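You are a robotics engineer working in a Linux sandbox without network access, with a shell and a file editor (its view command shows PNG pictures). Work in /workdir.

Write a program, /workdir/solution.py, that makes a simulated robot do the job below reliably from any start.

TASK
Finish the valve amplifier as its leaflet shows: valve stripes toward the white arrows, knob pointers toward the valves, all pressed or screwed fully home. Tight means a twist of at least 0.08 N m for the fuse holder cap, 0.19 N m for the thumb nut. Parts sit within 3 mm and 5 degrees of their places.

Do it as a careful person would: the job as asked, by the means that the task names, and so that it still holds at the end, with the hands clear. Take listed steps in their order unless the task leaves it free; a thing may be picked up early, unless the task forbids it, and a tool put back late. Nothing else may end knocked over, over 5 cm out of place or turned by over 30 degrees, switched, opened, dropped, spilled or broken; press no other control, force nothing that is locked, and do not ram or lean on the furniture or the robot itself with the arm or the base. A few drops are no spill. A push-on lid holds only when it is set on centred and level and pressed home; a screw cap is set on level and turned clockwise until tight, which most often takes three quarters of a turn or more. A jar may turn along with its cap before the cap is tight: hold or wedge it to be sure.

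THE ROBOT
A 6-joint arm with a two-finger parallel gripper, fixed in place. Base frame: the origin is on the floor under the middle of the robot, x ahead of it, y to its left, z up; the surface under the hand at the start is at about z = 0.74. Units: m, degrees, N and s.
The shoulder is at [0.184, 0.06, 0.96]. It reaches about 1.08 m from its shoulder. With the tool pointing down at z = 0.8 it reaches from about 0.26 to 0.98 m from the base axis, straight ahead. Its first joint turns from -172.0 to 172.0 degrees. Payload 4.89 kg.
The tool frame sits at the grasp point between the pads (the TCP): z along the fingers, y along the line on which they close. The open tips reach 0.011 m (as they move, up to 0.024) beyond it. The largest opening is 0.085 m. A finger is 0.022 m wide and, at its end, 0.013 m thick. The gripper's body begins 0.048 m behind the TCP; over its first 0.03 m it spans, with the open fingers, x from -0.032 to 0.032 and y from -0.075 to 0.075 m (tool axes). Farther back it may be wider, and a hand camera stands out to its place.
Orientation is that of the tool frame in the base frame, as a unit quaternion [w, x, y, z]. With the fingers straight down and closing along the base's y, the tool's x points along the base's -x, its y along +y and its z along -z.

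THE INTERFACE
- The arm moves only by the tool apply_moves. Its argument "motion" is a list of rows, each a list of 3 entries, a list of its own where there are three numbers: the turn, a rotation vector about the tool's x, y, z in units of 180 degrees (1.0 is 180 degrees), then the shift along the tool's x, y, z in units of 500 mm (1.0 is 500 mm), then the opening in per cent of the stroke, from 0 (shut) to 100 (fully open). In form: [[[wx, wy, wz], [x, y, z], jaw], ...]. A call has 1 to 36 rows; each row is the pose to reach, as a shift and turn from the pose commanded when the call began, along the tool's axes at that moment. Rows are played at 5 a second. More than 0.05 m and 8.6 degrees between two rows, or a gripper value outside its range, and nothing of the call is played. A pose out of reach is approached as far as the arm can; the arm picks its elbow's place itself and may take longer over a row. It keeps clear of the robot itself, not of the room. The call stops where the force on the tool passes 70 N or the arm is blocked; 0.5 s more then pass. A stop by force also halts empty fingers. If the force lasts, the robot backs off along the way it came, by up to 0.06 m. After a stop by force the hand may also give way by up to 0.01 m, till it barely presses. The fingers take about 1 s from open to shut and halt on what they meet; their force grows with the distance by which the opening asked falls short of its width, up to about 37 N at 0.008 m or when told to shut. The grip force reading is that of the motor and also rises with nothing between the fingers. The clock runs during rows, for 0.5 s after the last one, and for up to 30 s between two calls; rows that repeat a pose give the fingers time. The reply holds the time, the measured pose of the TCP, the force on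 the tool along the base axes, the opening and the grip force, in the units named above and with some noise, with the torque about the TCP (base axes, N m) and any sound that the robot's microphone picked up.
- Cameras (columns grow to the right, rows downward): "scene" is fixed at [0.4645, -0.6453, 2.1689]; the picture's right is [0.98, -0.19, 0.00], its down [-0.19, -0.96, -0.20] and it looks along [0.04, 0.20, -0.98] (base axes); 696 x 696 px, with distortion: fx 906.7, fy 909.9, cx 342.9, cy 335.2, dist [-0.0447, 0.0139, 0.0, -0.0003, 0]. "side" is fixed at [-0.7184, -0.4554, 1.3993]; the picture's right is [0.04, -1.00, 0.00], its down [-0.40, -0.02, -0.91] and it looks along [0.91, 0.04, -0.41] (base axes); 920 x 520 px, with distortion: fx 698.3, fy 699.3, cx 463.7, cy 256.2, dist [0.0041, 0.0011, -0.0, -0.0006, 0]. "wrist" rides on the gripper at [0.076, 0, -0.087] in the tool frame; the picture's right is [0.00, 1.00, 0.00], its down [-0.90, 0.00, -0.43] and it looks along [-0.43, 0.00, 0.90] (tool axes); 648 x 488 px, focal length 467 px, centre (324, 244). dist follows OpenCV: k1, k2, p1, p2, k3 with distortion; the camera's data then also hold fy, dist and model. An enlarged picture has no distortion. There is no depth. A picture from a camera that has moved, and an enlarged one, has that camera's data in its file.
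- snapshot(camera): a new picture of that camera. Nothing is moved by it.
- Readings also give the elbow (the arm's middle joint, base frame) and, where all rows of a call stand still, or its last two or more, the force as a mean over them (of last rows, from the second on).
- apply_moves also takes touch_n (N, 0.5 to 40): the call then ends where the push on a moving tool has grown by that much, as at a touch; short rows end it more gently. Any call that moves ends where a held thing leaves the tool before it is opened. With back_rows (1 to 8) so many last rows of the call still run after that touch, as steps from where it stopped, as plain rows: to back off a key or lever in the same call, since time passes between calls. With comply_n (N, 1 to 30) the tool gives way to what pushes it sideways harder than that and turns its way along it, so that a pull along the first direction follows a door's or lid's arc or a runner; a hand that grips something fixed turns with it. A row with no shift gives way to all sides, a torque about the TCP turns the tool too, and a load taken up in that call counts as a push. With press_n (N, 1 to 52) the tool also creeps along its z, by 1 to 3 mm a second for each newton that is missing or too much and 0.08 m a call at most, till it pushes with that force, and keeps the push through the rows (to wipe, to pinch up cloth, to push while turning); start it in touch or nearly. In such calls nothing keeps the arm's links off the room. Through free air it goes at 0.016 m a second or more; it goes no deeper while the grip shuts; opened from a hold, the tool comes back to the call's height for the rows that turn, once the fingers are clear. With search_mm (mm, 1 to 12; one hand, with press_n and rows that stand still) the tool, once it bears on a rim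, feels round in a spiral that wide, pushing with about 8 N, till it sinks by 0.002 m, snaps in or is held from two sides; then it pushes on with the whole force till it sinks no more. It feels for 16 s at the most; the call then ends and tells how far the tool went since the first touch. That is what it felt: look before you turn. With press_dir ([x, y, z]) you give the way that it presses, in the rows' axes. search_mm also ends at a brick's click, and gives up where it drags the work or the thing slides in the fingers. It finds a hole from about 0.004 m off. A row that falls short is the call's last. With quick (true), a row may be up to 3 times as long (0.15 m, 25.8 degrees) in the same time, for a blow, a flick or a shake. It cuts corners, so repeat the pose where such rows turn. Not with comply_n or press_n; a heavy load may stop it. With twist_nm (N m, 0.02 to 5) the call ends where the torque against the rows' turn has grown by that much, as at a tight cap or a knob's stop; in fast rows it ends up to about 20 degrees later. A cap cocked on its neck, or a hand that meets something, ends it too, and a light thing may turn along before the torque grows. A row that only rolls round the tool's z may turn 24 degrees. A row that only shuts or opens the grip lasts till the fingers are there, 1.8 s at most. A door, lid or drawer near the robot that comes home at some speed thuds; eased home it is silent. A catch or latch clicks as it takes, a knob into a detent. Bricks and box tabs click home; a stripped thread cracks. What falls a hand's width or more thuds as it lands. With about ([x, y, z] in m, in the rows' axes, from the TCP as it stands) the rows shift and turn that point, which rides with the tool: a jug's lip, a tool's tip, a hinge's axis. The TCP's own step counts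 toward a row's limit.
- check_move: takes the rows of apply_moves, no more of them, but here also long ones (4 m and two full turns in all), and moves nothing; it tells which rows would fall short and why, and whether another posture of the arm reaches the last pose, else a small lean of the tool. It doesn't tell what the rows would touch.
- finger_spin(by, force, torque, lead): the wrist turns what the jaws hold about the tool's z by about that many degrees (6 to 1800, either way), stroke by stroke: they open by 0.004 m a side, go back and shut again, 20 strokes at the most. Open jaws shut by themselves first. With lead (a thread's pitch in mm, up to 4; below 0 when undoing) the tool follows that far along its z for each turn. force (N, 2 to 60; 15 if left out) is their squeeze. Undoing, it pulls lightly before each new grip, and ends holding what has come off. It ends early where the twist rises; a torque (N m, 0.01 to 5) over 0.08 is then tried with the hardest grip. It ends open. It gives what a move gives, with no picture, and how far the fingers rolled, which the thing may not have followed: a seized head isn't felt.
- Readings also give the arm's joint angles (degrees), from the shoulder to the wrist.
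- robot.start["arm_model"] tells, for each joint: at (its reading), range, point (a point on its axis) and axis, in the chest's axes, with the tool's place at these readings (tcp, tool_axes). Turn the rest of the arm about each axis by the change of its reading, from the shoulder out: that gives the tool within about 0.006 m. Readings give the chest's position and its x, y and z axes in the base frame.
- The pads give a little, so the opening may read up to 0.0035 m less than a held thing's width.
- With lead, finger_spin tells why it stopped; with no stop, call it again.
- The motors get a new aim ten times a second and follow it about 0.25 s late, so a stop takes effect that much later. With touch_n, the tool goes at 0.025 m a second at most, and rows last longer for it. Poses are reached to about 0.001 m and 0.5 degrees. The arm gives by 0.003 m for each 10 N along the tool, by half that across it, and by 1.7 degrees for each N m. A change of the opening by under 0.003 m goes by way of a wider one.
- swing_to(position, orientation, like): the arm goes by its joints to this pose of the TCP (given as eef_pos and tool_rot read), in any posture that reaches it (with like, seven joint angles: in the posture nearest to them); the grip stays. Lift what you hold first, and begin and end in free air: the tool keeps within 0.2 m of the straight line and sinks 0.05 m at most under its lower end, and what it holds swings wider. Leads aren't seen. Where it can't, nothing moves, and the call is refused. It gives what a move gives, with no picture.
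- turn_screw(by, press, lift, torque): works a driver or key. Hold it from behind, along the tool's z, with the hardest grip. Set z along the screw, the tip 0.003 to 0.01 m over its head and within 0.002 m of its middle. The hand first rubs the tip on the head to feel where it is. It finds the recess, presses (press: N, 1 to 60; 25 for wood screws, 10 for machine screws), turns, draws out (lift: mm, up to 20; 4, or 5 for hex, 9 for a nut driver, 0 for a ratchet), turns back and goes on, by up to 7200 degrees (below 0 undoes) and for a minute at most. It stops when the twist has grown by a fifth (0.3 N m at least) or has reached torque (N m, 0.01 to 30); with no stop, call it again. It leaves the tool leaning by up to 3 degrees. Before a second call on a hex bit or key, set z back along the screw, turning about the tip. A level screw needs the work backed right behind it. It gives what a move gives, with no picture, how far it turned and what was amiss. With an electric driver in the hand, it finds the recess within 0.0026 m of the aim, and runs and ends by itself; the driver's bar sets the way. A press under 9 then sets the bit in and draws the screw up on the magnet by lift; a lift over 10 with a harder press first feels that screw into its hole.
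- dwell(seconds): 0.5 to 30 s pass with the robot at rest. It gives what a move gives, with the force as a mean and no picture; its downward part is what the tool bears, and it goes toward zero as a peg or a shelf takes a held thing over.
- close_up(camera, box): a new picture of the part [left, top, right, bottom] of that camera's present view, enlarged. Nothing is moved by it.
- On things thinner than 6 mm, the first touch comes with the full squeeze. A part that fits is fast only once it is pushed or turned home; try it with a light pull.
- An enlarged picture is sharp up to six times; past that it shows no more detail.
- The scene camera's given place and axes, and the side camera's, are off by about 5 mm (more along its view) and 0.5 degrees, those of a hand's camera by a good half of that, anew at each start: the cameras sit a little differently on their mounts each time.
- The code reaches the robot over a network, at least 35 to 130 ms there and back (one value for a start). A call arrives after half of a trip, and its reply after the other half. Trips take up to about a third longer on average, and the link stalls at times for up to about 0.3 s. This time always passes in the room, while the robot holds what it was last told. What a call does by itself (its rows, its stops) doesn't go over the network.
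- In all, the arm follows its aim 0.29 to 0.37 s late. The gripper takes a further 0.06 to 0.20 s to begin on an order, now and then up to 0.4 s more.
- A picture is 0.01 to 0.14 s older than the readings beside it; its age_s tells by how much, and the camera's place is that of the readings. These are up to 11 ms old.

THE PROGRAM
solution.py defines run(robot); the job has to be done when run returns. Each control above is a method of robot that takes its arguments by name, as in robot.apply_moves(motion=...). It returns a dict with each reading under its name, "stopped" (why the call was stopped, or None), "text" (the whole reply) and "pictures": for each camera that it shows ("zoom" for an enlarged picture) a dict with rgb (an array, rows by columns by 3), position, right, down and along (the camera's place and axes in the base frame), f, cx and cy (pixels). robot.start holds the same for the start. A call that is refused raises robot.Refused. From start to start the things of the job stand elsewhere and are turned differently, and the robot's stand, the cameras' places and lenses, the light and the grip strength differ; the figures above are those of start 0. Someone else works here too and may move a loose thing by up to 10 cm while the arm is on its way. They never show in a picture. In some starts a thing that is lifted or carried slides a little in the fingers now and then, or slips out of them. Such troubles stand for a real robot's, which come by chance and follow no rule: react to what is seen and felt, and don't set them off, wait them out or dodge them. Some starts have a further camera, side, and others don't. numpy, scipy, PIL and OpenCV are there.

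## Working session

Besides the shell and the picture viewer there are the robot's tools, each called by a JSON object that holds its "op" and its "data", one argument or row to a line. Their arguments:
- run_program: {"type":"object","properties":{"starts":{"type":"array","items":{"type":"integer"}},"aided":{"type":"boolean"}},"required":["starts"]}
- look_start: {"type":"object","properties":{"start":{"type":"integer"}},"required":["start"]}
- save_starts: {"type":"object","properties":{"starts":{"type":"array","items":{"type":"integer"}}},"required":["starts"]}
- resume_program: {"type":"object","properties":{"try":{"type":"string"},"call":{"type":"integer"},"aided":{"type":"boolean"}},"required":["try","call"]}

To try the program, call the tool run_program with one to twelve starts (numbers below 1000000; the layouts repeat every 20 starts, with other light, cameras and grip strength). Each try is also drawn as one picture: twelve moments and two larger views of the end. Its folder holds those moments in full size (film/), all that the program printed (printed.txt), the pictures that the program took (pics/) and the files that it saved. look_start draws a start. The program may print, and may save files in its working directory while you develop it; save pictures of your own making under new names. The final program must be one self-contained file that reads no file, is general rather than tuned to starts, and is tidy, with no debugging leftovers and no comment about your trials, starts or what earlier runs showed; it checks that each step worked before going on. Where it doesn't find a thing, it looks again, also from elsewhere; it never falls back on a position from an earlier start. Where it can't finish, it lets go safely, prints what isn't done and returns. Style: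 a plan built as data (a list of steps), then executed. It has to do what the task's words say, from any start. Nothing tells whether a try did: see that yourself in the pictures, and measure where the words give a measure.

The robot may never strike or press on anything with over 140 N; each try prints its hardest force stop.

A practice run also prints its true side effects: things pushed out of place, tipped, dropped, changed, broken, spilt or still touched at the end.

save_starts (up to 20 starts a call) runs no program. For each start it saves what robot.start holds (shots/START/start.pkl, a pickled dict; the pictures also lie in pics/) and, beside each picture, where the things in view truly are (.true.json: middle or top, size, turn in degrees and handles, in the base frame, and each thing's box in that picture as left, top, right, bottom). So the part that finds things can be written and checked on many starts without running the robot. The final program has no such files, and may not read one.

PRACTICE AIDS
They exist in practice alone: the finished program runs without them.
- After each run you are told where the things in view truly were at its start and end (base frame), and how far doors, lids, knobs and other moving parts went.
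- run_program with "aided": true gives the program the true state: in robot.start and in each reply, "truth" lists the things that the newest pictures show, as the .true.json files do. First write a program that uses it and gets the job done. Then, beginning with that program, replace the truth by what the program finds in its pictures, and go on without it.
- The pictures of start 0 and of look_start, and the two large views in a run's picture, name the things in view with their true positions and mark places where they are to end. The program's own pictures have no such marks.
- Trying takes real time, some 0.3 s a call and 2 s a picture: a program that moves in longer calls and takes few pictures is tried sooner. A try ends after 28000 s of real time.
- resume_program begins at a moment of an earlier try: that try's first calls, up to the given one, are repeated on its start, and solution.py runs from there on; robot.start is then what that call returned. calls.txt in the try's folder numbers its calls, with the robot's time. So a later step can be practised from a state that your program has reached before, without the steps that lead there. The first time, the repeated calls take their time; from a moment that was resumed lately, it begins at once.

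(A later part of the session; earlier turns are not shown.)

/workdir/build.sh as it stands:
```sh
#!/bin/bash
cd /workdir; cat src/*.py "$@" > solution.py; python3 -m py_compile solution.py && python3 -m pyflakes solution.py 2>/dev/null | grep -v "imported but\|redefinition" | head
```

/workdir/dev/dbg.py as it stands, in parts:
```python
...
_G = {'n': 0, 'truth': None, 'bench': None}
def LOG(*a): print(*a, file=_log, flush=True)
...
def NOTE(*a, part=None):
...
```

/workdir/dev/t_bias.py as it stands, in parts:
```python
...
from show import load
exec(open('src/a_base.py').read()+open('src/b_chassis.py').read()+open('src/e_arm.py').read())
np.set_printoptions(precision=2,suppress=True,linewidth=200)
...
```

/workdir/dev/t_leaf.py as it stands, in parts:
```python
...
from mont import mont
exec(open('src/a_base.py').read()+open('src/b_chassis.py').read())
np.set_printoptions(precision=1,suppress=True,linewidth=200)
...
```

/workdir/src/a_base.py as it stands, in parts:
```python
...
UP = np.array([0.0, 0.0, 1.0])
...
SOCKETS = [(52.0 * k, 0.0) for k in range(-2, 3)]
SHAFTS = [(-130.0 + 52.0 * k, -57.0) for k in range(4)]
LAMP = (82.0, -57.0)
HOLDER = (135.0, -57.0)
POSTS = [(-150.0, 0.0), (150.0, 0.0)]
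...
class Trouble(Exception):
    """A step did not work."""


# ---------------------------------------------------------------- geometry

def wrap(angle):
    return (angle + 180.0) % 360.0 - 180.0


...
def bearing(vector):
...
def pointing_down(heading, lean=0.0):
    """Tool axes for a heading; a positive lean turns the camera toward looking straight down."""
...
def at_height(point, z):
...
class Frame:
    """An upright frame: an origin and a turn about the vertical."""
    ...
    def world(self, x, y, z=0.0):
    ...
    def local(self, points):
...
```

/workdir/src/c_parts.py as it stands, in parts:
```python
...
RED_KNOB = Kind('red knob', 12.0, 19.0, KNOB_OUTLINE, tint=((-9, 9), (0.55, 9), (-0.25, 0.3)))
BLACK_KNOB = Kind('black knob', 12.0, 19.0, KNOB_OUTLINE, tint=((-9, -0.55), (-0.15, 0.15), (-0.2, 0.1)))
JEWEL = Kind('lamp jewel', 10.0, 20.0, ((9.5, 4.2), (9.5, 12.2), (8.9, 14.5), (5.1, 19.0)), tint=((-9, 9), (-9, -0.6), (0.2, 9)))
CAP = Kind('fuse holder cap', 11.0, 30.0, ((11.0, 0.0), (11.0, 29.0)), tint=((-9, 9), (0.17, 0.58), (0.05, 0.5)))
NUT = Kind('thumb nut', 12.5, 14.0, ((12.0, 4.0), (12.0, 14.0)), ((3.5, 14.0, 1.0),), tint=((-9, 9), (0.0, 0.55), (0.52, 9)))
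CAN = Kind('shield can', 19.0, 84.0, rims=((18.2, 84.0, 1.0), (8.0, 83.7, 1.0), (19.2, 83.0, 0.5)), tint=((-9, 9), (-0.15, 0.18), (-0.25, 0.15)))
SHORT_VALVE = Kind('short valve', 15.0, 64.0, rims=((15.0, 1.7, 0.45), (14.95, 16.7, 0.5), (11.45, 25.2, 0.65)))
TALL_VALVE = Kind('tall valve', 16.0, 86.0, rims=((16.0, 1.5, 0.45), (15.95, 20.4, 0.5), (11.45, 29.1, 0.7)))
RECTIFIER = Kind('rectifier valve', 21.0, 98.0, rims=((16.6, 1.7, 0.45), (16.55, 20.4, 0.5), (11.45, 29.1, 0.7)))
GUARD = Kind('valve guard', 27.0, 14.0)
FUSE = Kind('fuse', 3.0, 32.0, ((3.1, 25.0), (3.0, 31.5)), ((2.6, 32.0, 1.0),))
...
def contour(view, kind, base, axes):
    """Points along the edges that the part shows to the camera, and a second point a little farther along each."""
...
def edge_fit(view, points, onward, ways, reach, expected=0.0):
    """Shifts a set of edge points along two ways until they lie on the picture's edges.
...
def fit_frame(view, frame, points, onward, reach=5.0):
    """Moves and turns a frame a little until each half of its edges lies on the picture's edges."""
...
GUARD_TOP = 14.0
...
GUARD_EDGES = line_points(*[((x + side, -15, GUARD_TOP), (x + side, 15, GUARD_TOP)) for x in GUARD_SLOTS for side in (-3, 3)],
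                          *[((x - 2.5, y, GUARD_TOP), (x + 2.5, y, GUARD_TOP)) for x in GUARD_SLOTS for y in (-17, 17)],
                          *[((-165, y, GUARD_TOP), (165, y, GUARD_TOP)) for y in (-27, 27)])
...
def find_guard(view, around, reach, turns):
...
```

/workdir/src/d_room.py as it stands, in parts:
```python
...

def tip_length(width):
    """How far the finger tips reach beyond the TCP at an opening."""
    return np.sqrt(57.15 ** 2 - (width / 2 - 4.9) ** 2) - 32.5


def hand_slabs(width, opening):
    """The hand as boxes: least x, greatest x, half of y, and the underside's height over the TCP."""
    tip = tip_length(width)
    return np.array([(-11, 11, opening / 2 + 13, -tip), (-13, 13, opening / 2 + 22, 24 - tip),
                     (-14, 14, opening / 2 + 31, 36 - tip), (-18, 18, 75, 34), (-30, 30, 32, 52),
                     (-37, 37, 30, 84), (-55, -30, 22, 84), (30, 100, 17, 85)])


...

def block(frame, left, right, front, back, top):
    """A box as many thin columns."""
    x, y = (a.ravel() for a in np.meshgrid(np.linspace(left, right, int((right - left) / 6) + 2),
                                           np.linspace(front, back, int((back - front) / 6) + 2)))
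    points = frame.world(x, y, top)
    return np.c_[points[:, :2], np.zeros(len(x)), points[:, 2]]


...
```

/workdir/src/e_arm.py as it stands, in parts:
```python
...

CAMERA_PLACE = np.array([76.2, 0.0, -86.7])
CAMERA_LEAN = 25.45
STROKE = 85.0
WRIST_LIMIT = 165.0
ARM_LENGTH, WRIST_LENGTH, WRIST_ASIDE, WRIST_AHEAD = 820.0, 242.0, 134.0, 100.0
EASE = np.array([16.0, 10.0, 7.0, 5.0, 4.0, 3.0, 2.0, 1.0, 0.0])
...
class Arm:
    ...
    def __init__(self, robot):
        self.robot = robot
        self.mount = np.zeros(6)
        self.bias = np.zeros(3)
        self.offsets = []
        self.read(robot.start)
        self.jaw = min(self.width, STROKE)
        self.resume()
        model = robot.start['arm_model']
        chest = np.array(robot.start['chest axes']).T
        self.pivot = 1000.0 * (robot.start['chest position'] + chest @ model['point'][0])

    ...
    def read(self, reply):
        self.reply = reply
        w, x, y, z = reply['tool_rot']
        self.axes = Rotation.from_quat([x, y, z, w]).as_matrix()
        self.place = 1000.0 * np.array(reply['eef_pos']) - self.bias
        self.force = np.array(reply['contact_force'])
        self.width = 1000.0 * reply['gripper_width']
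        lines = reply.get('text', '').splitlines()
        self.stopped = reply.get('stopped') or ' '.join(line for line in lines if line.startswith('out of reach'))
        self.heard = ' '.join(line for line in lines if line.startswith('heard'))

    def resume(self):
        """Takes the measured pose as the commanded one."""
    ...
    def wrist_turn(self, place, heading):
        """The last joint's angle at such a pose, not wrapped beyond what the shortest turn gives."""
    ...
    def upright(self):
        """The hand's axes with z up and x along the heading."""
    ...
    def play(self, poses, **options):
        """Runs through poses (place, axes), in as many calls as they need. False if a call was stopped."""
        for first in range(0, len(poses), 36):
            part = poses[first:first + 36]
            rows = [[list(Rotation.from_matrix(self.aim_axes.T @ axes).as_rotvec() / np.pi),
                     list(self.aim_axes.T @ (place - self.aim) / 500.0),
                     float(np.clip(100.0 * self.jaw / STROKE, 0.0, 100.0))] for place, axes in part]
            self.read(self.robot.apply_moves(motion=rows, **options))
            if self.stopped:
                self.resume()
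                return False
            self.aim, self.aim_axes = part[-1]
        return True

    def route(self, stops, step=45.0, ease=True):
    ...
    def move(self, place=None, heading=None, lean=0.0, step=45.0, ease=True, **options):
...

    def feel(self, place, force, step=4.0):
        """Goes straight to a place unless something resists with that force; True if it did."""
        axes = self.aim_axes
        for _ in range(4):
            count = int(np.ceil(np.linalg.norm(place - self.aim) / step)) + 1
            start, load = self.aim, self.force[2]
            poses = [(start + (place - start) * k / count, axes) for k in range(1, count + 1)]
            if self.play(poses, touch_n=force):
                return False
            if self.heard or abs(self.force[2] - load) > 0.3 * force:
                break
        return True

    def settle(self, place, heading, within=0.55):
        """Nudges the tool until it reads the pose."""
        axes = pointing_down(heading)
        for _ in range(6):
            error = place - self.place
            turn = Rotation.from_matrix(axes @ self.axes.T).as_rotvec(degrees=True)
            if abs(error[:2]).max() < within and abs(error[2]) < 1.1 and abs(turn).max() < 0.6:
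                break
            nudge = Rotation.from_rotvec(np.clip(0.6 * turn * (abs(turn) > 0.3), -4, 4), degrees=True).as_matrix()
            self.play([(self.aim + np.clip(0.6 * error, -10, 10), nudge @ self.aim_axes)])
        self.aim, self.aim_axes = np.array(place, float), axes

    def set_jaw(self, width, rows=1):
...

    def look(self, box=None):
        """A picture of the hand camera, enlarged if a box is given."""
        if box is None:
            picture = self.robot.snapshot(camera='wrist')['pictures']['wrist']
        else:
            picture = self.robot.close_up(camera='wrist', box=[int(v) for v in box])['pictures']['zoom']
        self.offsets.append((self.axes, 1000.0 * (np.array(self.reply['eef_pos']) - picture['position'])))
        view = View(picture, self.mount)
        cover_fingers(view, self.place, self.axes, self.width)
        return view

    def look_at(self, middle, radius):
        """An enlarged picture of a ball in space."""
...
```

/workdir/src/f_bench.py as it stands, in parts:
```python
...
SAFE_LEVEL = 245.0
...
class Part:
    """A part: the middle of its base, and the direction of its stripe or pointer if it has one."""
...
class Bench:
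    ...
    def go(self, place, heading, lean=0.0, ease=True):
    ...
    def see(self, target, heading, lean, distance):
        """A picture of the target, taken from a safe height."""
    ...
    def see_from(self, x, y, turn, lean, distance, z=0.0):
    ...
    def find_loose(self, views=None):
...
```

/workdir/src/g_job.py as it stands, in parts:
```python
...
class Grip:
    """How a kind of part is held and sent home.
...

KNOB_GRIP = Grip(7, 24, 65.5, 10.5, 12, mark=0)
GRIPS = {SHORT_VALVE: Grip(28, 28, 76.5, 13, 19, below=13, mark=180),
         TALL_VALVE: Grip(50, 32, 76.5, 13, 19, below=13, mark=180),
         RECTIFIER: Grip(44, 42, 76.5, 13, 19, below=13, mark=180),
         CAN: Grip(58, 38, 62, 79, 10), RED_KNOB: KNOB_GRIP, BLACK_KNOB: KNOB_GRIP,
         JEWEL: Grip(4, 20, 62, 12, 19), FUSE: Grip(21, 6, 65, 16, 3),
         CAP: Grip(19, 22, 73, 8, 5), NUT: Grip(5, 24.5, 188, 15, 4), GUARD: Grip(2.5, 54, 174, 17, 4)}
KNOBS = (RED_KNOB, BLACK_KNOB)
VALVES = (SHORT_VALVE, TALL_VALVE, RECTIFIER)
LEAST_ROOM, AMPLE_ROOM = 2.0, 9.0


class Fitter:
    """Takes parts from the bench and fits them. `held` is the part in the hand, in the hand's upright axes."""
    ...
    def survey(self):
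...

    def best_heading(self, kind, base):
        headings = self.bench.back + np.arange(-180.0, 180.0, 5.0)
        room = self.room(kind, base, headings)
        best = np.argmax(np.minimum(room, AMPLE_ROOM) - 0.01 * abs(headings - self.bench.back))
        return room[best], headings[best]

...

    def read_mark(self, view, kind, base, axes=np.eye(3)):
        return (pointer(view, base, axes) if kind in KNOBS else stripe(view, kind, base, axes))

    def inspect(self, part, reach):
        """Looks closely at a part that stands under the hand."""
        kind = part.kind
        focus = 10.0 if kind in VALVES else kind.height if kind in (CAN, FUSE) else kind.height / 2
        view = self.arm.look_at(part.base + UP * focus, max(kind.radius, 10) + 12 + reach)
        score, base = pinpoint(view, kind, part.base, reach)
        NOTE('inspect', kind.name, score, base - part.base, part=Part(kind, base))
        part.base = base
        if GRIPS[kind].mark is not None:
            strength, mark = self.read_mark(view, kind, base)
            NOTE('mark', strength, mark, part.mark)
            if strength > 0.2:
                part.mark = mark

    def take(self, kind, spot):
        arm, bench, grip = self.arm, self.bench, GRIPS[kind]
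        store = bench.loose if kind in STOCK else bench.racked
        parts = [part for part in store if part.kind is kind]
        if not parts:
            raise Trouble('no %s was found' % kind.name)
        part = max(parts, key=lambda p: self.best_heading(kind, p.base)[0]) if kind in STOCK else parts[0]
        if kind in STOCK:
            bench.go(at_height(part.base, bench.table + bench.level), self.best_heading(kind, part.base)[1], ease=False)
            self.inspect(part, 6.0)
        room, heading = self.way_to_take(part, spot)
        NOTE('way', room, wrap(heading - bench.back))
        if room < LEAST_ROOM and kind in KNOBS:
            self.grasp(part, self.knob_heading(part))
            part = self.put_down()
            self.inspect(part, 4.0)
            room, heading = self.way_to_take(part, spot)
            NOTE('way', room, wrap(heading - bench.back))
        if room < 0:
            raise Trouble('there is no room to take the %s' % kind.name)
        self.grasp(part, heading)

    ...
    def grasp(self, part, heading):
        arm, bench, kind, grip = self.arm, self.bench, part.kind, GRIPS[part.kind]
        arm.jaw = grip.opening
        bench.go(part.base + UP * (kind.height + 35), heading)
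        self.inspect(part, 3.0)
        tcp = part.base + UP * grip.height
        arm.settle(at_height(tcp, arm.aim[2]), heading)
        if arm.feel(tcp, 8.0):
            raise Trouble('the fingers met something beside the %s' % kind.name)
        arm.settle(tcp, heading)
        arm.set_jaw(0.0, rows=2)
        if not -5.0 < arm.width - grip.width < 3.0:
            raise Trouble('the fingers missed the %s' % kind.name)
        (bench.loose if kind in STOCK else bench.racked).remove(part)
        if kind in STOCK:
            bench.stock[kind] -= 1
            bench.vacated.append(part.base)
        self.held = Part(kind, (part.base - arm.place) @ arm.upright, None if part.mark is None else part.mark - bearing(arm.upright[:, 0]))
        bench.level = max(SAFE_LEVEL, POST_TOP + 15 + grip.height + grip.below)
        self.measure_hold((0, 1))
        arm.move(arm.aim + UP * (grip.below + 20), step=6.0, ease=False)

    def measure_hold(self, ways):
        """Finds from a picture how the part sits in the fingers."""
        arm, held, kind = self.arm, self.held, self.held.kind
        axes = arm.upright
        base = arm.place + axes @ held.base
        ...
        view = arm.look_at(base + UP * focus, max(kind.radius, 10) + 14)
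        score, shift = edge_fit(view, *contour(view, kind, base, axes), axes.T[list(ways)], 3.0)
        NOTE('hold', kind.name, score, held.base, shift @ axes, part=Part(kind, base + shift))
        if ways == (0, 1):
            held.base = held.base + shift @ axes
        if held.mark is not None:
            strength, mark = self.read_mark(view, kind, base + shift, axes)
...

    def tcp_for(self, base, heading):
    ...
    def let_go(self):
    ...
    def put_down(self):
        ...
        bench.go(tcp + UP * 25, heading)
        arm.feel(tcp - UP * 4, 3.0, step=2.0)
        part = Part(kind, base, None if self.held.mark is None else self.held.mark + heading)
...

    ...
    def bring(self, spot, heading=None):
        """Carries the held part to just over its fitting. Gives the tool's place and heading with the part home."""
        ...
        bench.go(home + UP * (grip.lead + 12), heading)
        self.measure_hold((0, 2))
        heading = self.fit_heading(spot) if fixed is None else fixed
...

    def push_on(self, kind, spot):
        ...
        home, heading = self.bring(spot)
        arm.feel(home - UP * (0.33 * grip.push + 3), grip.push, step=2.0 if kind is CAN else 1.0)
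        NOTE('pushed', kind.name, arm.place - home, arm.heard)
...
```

View /tmp/a.png

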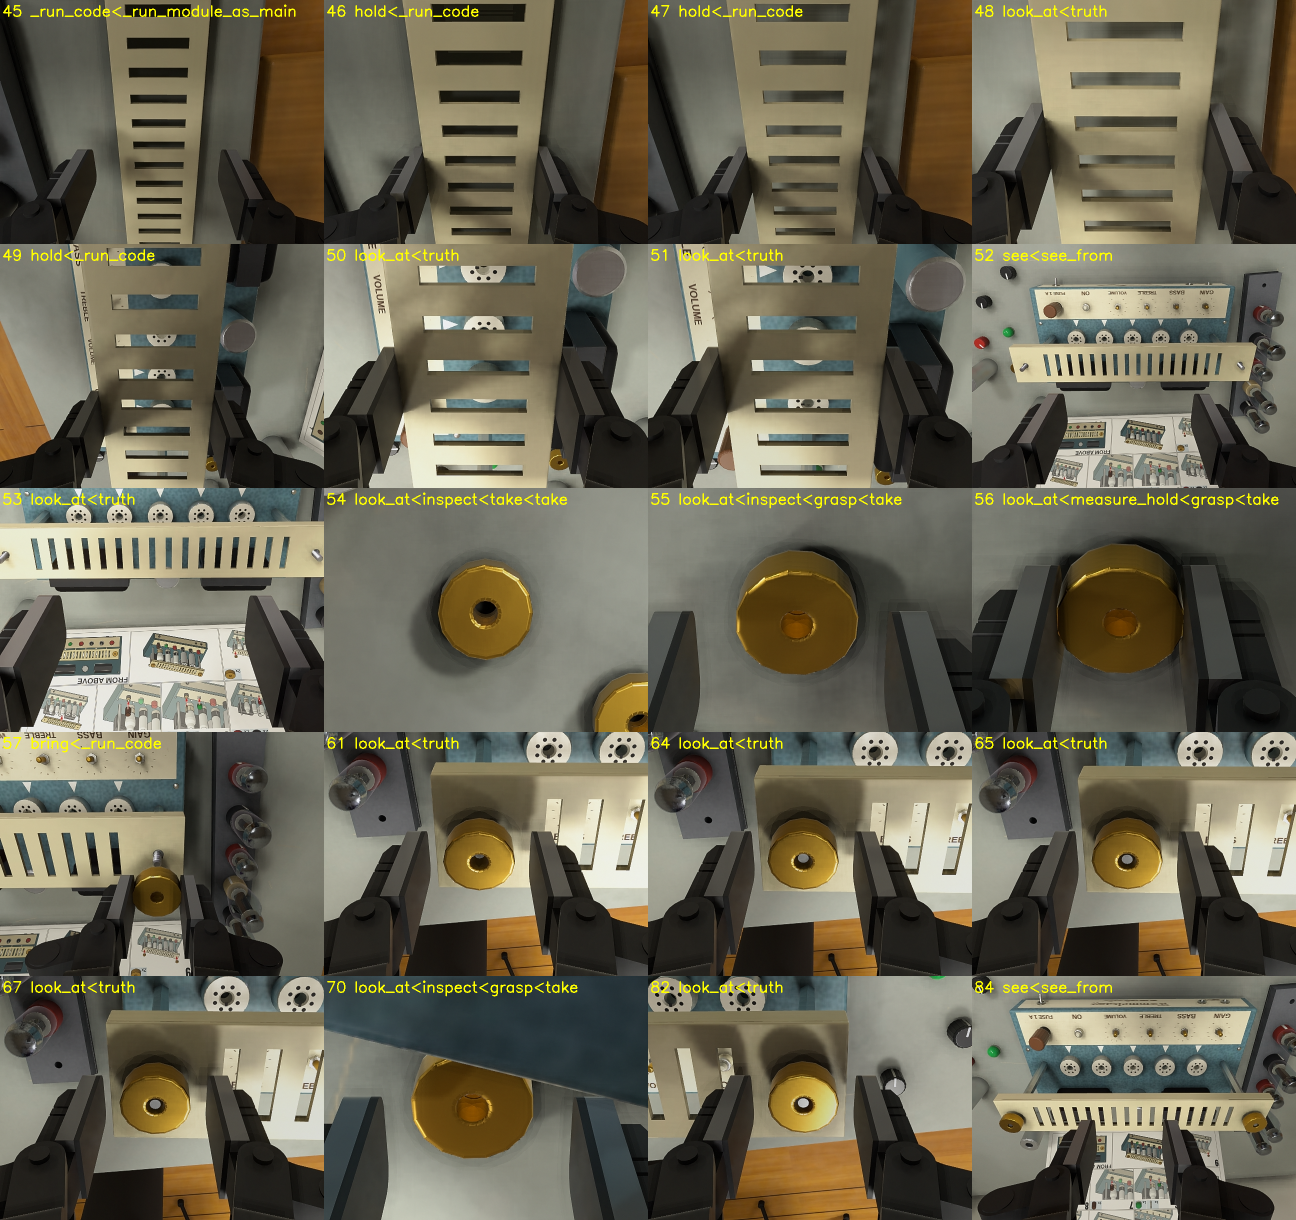

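View /workdir/runs/014_start9/film.png

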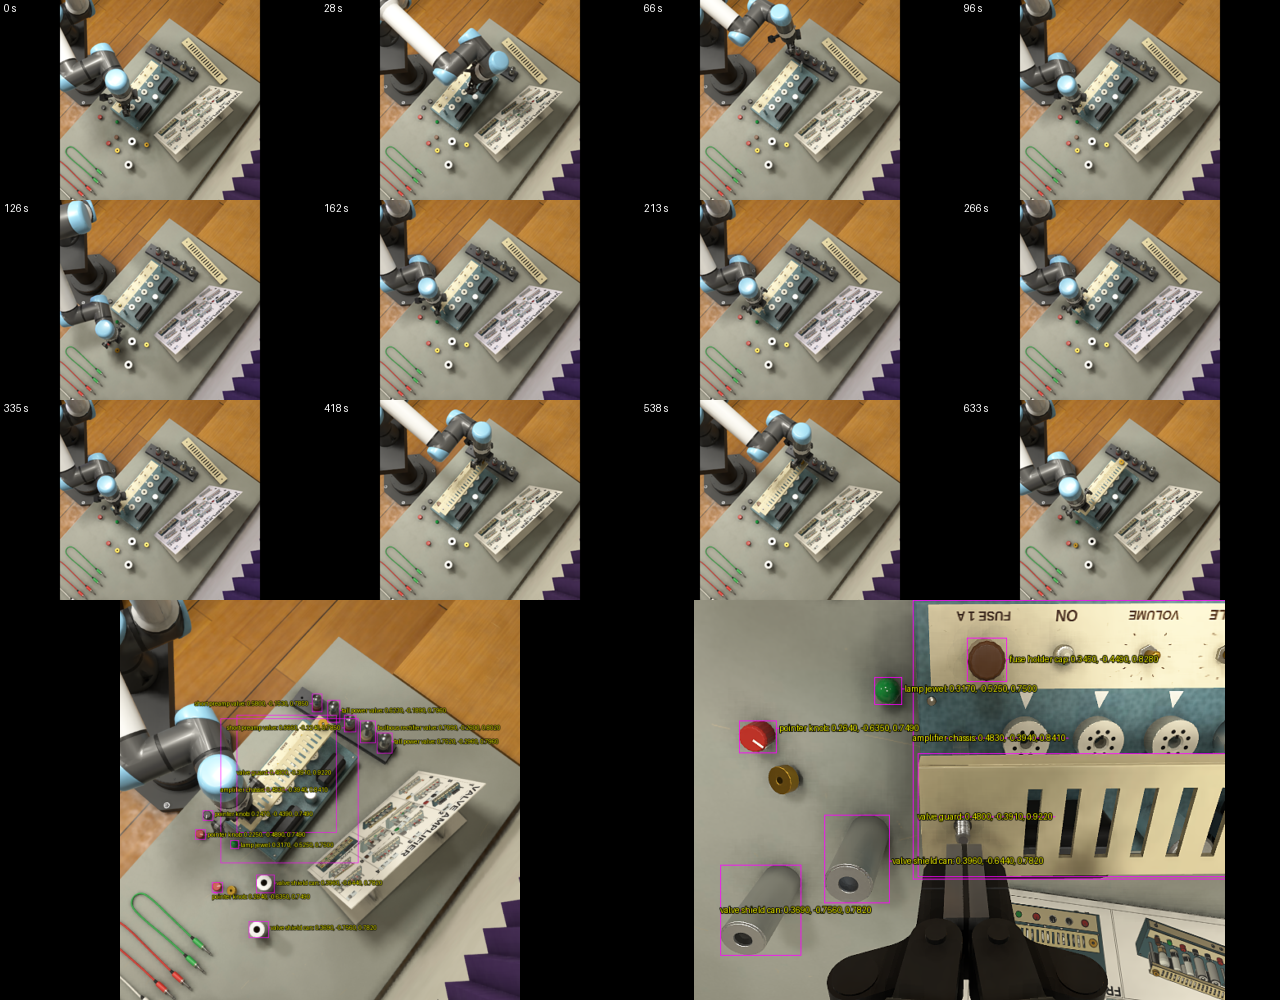

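```bash
cd /workdir; python3 - <<'E'
p='src/d_room.py'; s=open(p).read()
s=s.replace("(-37, 37, 30, 84), (-55, -30, 22, 84), (30, 100, 17, 85)])","(-37, 37, 30, 82), (-55, -30, 22, 82), (30, 100, 17, 78)])")
s=s.replace('''def block(frame''','''def in_sight(columns, tcp, heading, target):
    """Whether the hand camera has a free line to the target."""
    line = np.linspace(tcp + pointing_down(heading) @ CAMERA_PLACE, target, 30)[:, None]
    columns = columns[np.hypot(*(columns[:, :2] - tcp[:2]).T) < 100]
    return not ((np.linalg.norm(line[..., :2] - columns[:, :2], axis=2) < columns[:, 2] + 10) & (line[..., 2] < columns[:, 3])).any()


def block(frame''')
s=s.replace('''def tip_length(width):''','''CAMERA_PLACE = np.array([76.2, 0.0, -86.7])
CAMERA_LEAN = 25.45


def tip_length(width):''')
open(p,'w').write(s)
p='src/e_arm.py'; s=open(p).read()
s=s.replace('''CAMERA_PLACE = np.array([76.2, 0.0, -86.7])
CAMERA_LEAN = 25.45
''','')
old=s[s.index("    def feel(self"):s.index("    def settle(self")]
new='''    def feel(self, place, force, step=4.0, beyond=0.0):
        """Goes straight to a place, and that far beyond it, until something resists with that force.

        A stop short of the place is tried again, as long as that gains ground. Gives the way that is left.
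        """
        axes = self.aim_axes
        way = (place - self.aim) / np.linalg.norm(place - self.aim)
        left = np.inf
        for _ in range(6):
            length = (place - self.aim) @ way
            start, span = place - length * way, length + beyond
            count = int(np.ceil(span / step)) + 1
            free = self.play([(start + way * span * k / count, axes) for k in range(1, count + 1)], touch_n=force)
            before, left = left, (place - self.place) @ way
            if free or left < 1.5 or before - left < 0.5:
                break
        return left

'''
s=s.replace(old,new)
s=s.replace("        self.heard = ' '.join(line for line in lines if line.startswith('heard'))\n","        self.heard += ' '.join(line for line in lines if line.startswith('heard'))\n")
s=s.replace("        self.offsets = []\n","        self.offsets = []\n        self.heard = ''\n")
s=s.replace('''            if self.stopped:
                self.resume()
                return False
''','''            if self.stopped:
                self.resume()
                if 'left the tool' in self.stopped:
                    raise Slipped('the part slipped out of the fingers')
                return False
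''')
s=s.replace('''    def look(self, box=None):''','''    def spin(self, angle, torque):
        """Turns what stands between the fingers clockwise. True if it resisted with that torque."""
        self.read(self.robot.finger_spin(by=angle, force=15.0, torque=torque, lead=1.0))
        self.resume()
        self.jaw = self.width
        return 'twist' in self.stopped

    def look(self, box=None):''')
open(p,'w').write(s)
p='src/a_base.py'; s=open(p).read()
s=s.replace('''    """A step did not work."""
''','''    """A step did not work."""


class Slipped(Trouble):
    """The part left the fingers."""
''')
open(p,'w').write(s)

p='src/g_job.py'; s=open(p).read()
s=s.replace("CAP: Grip(19, 22, 73, 8, 5), NUT: Grip(5, 24.5, 188, 15, 4)","CAP: Grip(19, 22, 75, 22, 4), NUT: Grip(7, 25.5, 196, 8, 4)")
s=s.replace("GUARD: Grip(2.5, 54, 174, 17, 4)","GUARD: Grip(2.5, 54, 175, 17, 4)")
s=s.replace("KNOB_GRIP = Grip(7,","KNOB_GRIP = Grip(9,").replace("JEWEL: Grip(4,","JEWEL: Grip(6,")
old=s[s.index("    def best_heading("):s.index("    def read_mark(")]
new='''    def sight(self, kind, base, headings):
        """Whether the hand camera sees a part at that place from just above it, at each heading."""
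        columns = self.bench.columns(base)
        return np.array([in_sight(columns, base + UP * (kind.height + HOVER), heading, base + UP * kind.height / 2) for heading in headings])

    def best_heading(self, kind, base):
        headings = self.bench.back + np.arange(-180.0, 180.0, 5.0)
        room = self.room(kind, base, headings)
        best = np.argmax(np.minimum(room, AMPLE_ROOM) + 3 * self.sight(kind, base, headings) - 0.01 * abs(headings - self.bench.back))
        return room[best], headings[best]

    def way_to_take(self, part, spot):
        """The heading at which to take a part so that it can also be fitted, and the room that this leaves."""
        grip = GRIPS[part.kind]
        if grip.mark is None:
            return self.best_heading(part.kind, part.base)
        turns = np.arange(-165.0, 180.0, 30.0) if part.kind in KNOBS else np.arange(-70.0, 71.0, 5.0)
        headings = part.mark - grip.mark + turns
        room = np.minimum(self.room(part.kind, part.base, headings), self.room(part.kind, self.seat(part.kind, spot), self.bench.back + turns))
        ease = 3 * self.sight(part.kind, part.base, headings) - 0.01 * abs(turns) if part.kind in KNOBS else -0.08 * abs(turns)
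        best = np.argmax(np.minimum(room, AMPLE_ROOM) + ease)
        return room[best], headings[best]

'''
s=s.replace(old,new)
s=s.replace("LEAST_ROOM, AMPLE_ROOM = 2.0, 9.0","LEAST_ROOM, AMPLE_ROOM = 2.0, 9.0\nHOVER = 35.0\nCAP_TWIST, NUT_TWIST = 0.13, 0.3")
s=s.replace('''        part.base = base
        if GRIPS''','''        if score < 0.33:
            raise Trouble('the %s is not where it was seen' % kind.name)
        part.base = base
        if GRIPS''')
s=s.replace("(kind.height + 35), heading)","(kind.height + HOVER), heading)")
s=s.replace("        if arm.feel(tcp, 8.0):","        if arm.feel(tcp, 6.0) > 3.0:")
s=s.replace("        arm.feel(tcp - UP * 4, 3.0, step=2.0)","        arm.feel(tcp, 3.0, step=2.0, beyond=4.0)")
s=s.replace("        arm.feel(home - UP * (0.33 * grip.push + 3), grip.push, step=2.0 if kind is CAN else 1.0)","        arm.heard = ''\n        arm.feel(home, grip.push, 2.0 if kind is CAN else 1.0, beyond=0.33 * grip.push + 5)")
s=s.replace('''            self.inspect(part, 6.0)
        room''','''            self.inspect(part, 6.0)
        elif kind in VALVES:
            arm.jaw = grip.opening
            headings = part.mark + 180 + np.array([35.0, -35.0])
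            bench.go(at_height(part.base, bench.table + 165), max(headings, key=lambda h: abs(wrap(h - bench.rack.yaw))), ease=False)
            self.inspect(part, 3.0)
        room''')
s=s.replace("edge_fit(view, *contour(view, kind, base, axes), axes.T[list(ways)], 3.0)","edge_fit(view, *contour(view, kind, base, axes), axes.T[[0, 1]], 4.0)")
s=s.replace("        if ways == (0, 1):\n            held.base = held.base + shift @ axes\n","        held.base = held.base + shift @ axes\n")
s=s.replace("def measure_hold(self, ways):","def measure_hold(self):").replace("self.measure_hold((0, 1))","self.measure_hold()").replace("self.measure_hold((0, 2))","self.measure_hold()")
s+='''
    def free_stroke(self, kind, base):
        """The widest range of headings, as first and last of a clockwise stroke, that the hand can sweep at a place."""
        headings = self.bench.back + np.arange(180.0, -181.0, -2.5)
        runs, count = ndimage.label(self.room(kind, base, headings) > 3.0)
        if not count:
            raise Trouble('there is no room to turn the %s' % kind.name)
        widest = headings[runs == 1 + np.argmax(np.bincount(runs)[1:])]
        return widest[0], widest[-1]

    def set_on(self, kind, spot, heading):
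        """Sets a part level on the start of its thread. Gives the tool's place."""
        self.take(kind, spot)
        home, _ = self.bring(spot, heading)
        left = self.arm.feel(home, GRIPS[kind].push, 1.0, beyond=5.0)
        NOTE('set on', kind.name, left)
        return at_height(home, self.arm.place[2])

    def screw_cap(self, spot):
        arm, grip = self.arm, GRIPS[CAP]
        first, last = self.free_stroke(CAP, self.seat(CAP, spot) - UP * 4)
        NOTE('stroke', wrap(first - self.bench.back), wrap(last - self.bench.back))
        place = self.set_on(CAP, spot, first)
        turned = 0.0
        while turned < 2500:
            start = arm.heading
            headings = np.linspace(start, start - wrap(start - last), int(np.ceil(wrap(start - last) / 4)) + 1)[1:]
            free = arm.play([(arm.aim, pointing_down(h)) for h in headings], twist_nm=CAP_TWIST)
            turned += wrap(start - arm.heading)
            if not free and PROBE(self, CAP, turned, last):
                break
            self.held = None
            arm.set_jaw(grip.width + 8)
            arm.move(place - UP * turned / 360, first, ease=False)
            arm.settle(arm.aim, first)
            arm.set_jaw(0.0)
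        arm.set_jaw(grip.opening, 2)
        self.bench.level = SAFE_LEVEL
        self.bench.fitted.append(Part(CAP, np.array([*spot, grip.seat])))
        arm.move(arm.aim + UP * 30, step=10.0)
        self.inspect(Part(CAP, self.seat(CAP, spot) - UP * 3), 3.0)

    def screw_nut(self, spot):
        arm = self.arm
        place = self.set_on(NUT, spot, self.best_heading(NUT, self.seat(NUT, spot))[1])
        stops = 0
        for turn in range(12):
            stops = stops + 1 if arm.spin(720 if not stops else 45, NUT_TWIST) else 0
            if stops == 2:
                break
        arm.set_jaw(0.0)
        PROBE(self, NUT, turn, arm.heading - 30)
        self.let_go()
        arm.move(arm.aim + UP * 30, step=10.0)
        self.inspect(Part(NUT, self.bench.chassis.world(*spot, 189)), 3.0)

    def measure_guard(self):
        hand = Frame(self.arm.place, bearing(self.arm.upright[:, 0]))
        score, guard = fit_frame(self.arm.look(), Frame(hand.world(*self.held.base), hand.yaw + self.held.mark), *GUARD_EDGES, reach=4.0)
        self.held = Part(GUARD, hand.local(guard.origin), wrap(guard.yaw - hand.yaw))
        NOTE('hold guard', score, self.held.base, self.held.mark)

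    def set_guard(self):
        arm, bench, grip = self.arm, self.bench, GRIPS[GUARD]
        across = min((bench.guard.yaw + 90, bench.guard.yaw - 90), key=lambda h: abs(arm.wrist_turn(bench.guard.origin, h)))
        score, guard = find_guard(bench.see(bench.guard.world(0, 0, GUARD_TOP), across, 5, 400), bench.guard, 120, range(-40, 41, 4))
        guard = Frame(guard.origin, min((guard.yaw, guard.yaw + 180), key=lambda h: abs(arm.wrist_turn(guard.origin, h))))
        bench.guard = None
        NOTE('guard', score, self.room(GUARD, guard.origin, [guard.yaw]))
        bench.guard = guard
        arm.jaw = grip.opening
        bench.go(guard.world(0, 0, grip.height + 40), guard.yaw)
        score, guard = fit_frame(arm.look(), guard, *GUARD_EDGES)
        NOTE('guard', score)
        if score < 0.5:
            raise Trouble('the guard is not where it was seen')
        tcp = guard.world(0, 0, grip.height)
        arm.settle(at_height(tcp, arm.aim[2]), guard.yaw)
        if arm.feel(tcp, 6.0) > 3.0:
            raise Trouble('the fingers met something beside the guard')
        arm.settle(tcp, guard.yaw)
        arm.set_jaw(0.0, 2)
        self.held = Part(GUARD, (guard.origin - arm.place) @ arm.upright, 0.0)
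        bench.guard, bench.level = None, 300.0
        arm.move(arm.aim + UP * 30, step=5.0, ease=False)
        seat = self.seat(GUARD, (0, 0))
        yaw = min((bench.chassis.yaw, bench.chassis.yaw + 180), key=lambda h: abs(arm.wrist_turn(seat, h)))
        bench.go(self.tcp_for(seat, yaw) + UP * 30, yaw)
        self.measure_guard()
        heading = yaw - self.held.mark
        home = self.tcp_for(seat, heading)
        arm.move(home + UP * (grip.lead + 3), heading, step=3.0)
        arm.settle(home + UP * (grip.lead + 3), heading)
        NOTE('guard down', arm.feel(home, grip.push, 1.0, beyond=4.0))
        self.let_go()
        arm.move(arm.aim + UP * 30, step=10.0)
'''
open(p,'w').write(s)
E
cat > dev/x_all.py <<'E'


def PROBE(f, kind, turned, last):
    arm = f.arm; h0 = bearing(arm.axes[:, 1]) - 90; out = []
    for k in range(1, 13):
        arm.play([(arm.aim, pointing_down(h0 - k))] * 3)
        out.append((wrap(h0 - (bearing(arm.axes[:, 1]) - 90)), 100 * arm.reply['wrist_torque'][2]))
        if k == 5 and abs(out[-1][1]) < 7: break
    arm.look_at(arm.place, 40)
    NOTE('probe', kind.name, turned, np.array(out).T.tolist() and np.array(out)[:, 0], np.array(out)[:, 1], arm.heard[-30:], [(t['centre'][2], t['yaw']) for t in _G['truth'] or [] if 'cap' in t['name']])
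    return len(out) > 5


def run(robot):
    f = Fitter(robot); arm, bench = f.arm, f.bench
    steps = [(f.push_on, SHORT_VALVE, SOCKETS[0]), (f.push_on, SHORT_VALVE, SOCKETS[1]), (f.push_on, TALL_VALVE, SOCKETS[2]), (f.push_on, TALL_VALVE, SOCKETS[3]), (f.push_on, RECTIFIER, SOCKETS[4]),
             (f.push_on, CAN, SOCKETS[0]), (f.push_on, CAN, SOCKETS[1]), (f.push_on, RED_KNOB, SHAFTS[0]), (f.push_on, BLACK_KNOB, SHAFTS[1]), (f.push_on, BLACK_KNOB, SHAFTS[2]), (f.push_on, RED_KNOB, SHAFTS[3]),
             (f.push_on, JEWEL, LAMP), (f.push_on, FUSE, HOLDER), (f.screw_cap, HOLDER), (f.set_guard,), (f.screw_nut, POSTS[0]), (f.screw_nut, POSTS[1])]
    try:
        f.survey()
        for action, *args in steps:
            name = action.__name__ + ' ' + getattr(args[0] if args else 0, 'name', '')
            for attempt in range(3):
                LOG('==', name); n = len(bench.fitted)
                try:
                    action(*args); break
                except Slipped as t:
                    print('slip', name, arm.reply['clock']); LOG('!! SLIP', name); kind = f.held.kind
                    f.held = None; arm.set_jaw(60); where = at_height(arm.place, bench.table)
                    arm.move(arm.aim + UP * 30)
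                    for turn in (0, 90, -90): bench.see(where, bench.back + turn, 5, 480)
                    LOG('!! truth', [(t['name'], bench.chassis.local(np.array(t['centre']) * 1000), t['tilt']) for t in _G['truth'] or [] if t['tilt'] > 5])
                    bench.find_loose(); break
                except Trouble as t:
                    print(name, t); LOG('!! TROUBLE', t)
                    if len(bench.fitted) > n: break
                    if f.held is not None: raise
                    arm.set_jaw(arm.width + 5 if arm.width > 10 else 30); arm.move(arm.aim + UP * 30, step=10); bench.find_loose()
        f.bench.see_from(0, 0, 0, -15, 330, 150)
    except Exception as e:
        LOG(traceback.format_exc()); print('failed', repr(e))
E
./build.sh dev/dbg.py dev/x_all.py
```

```text
(no output)
```

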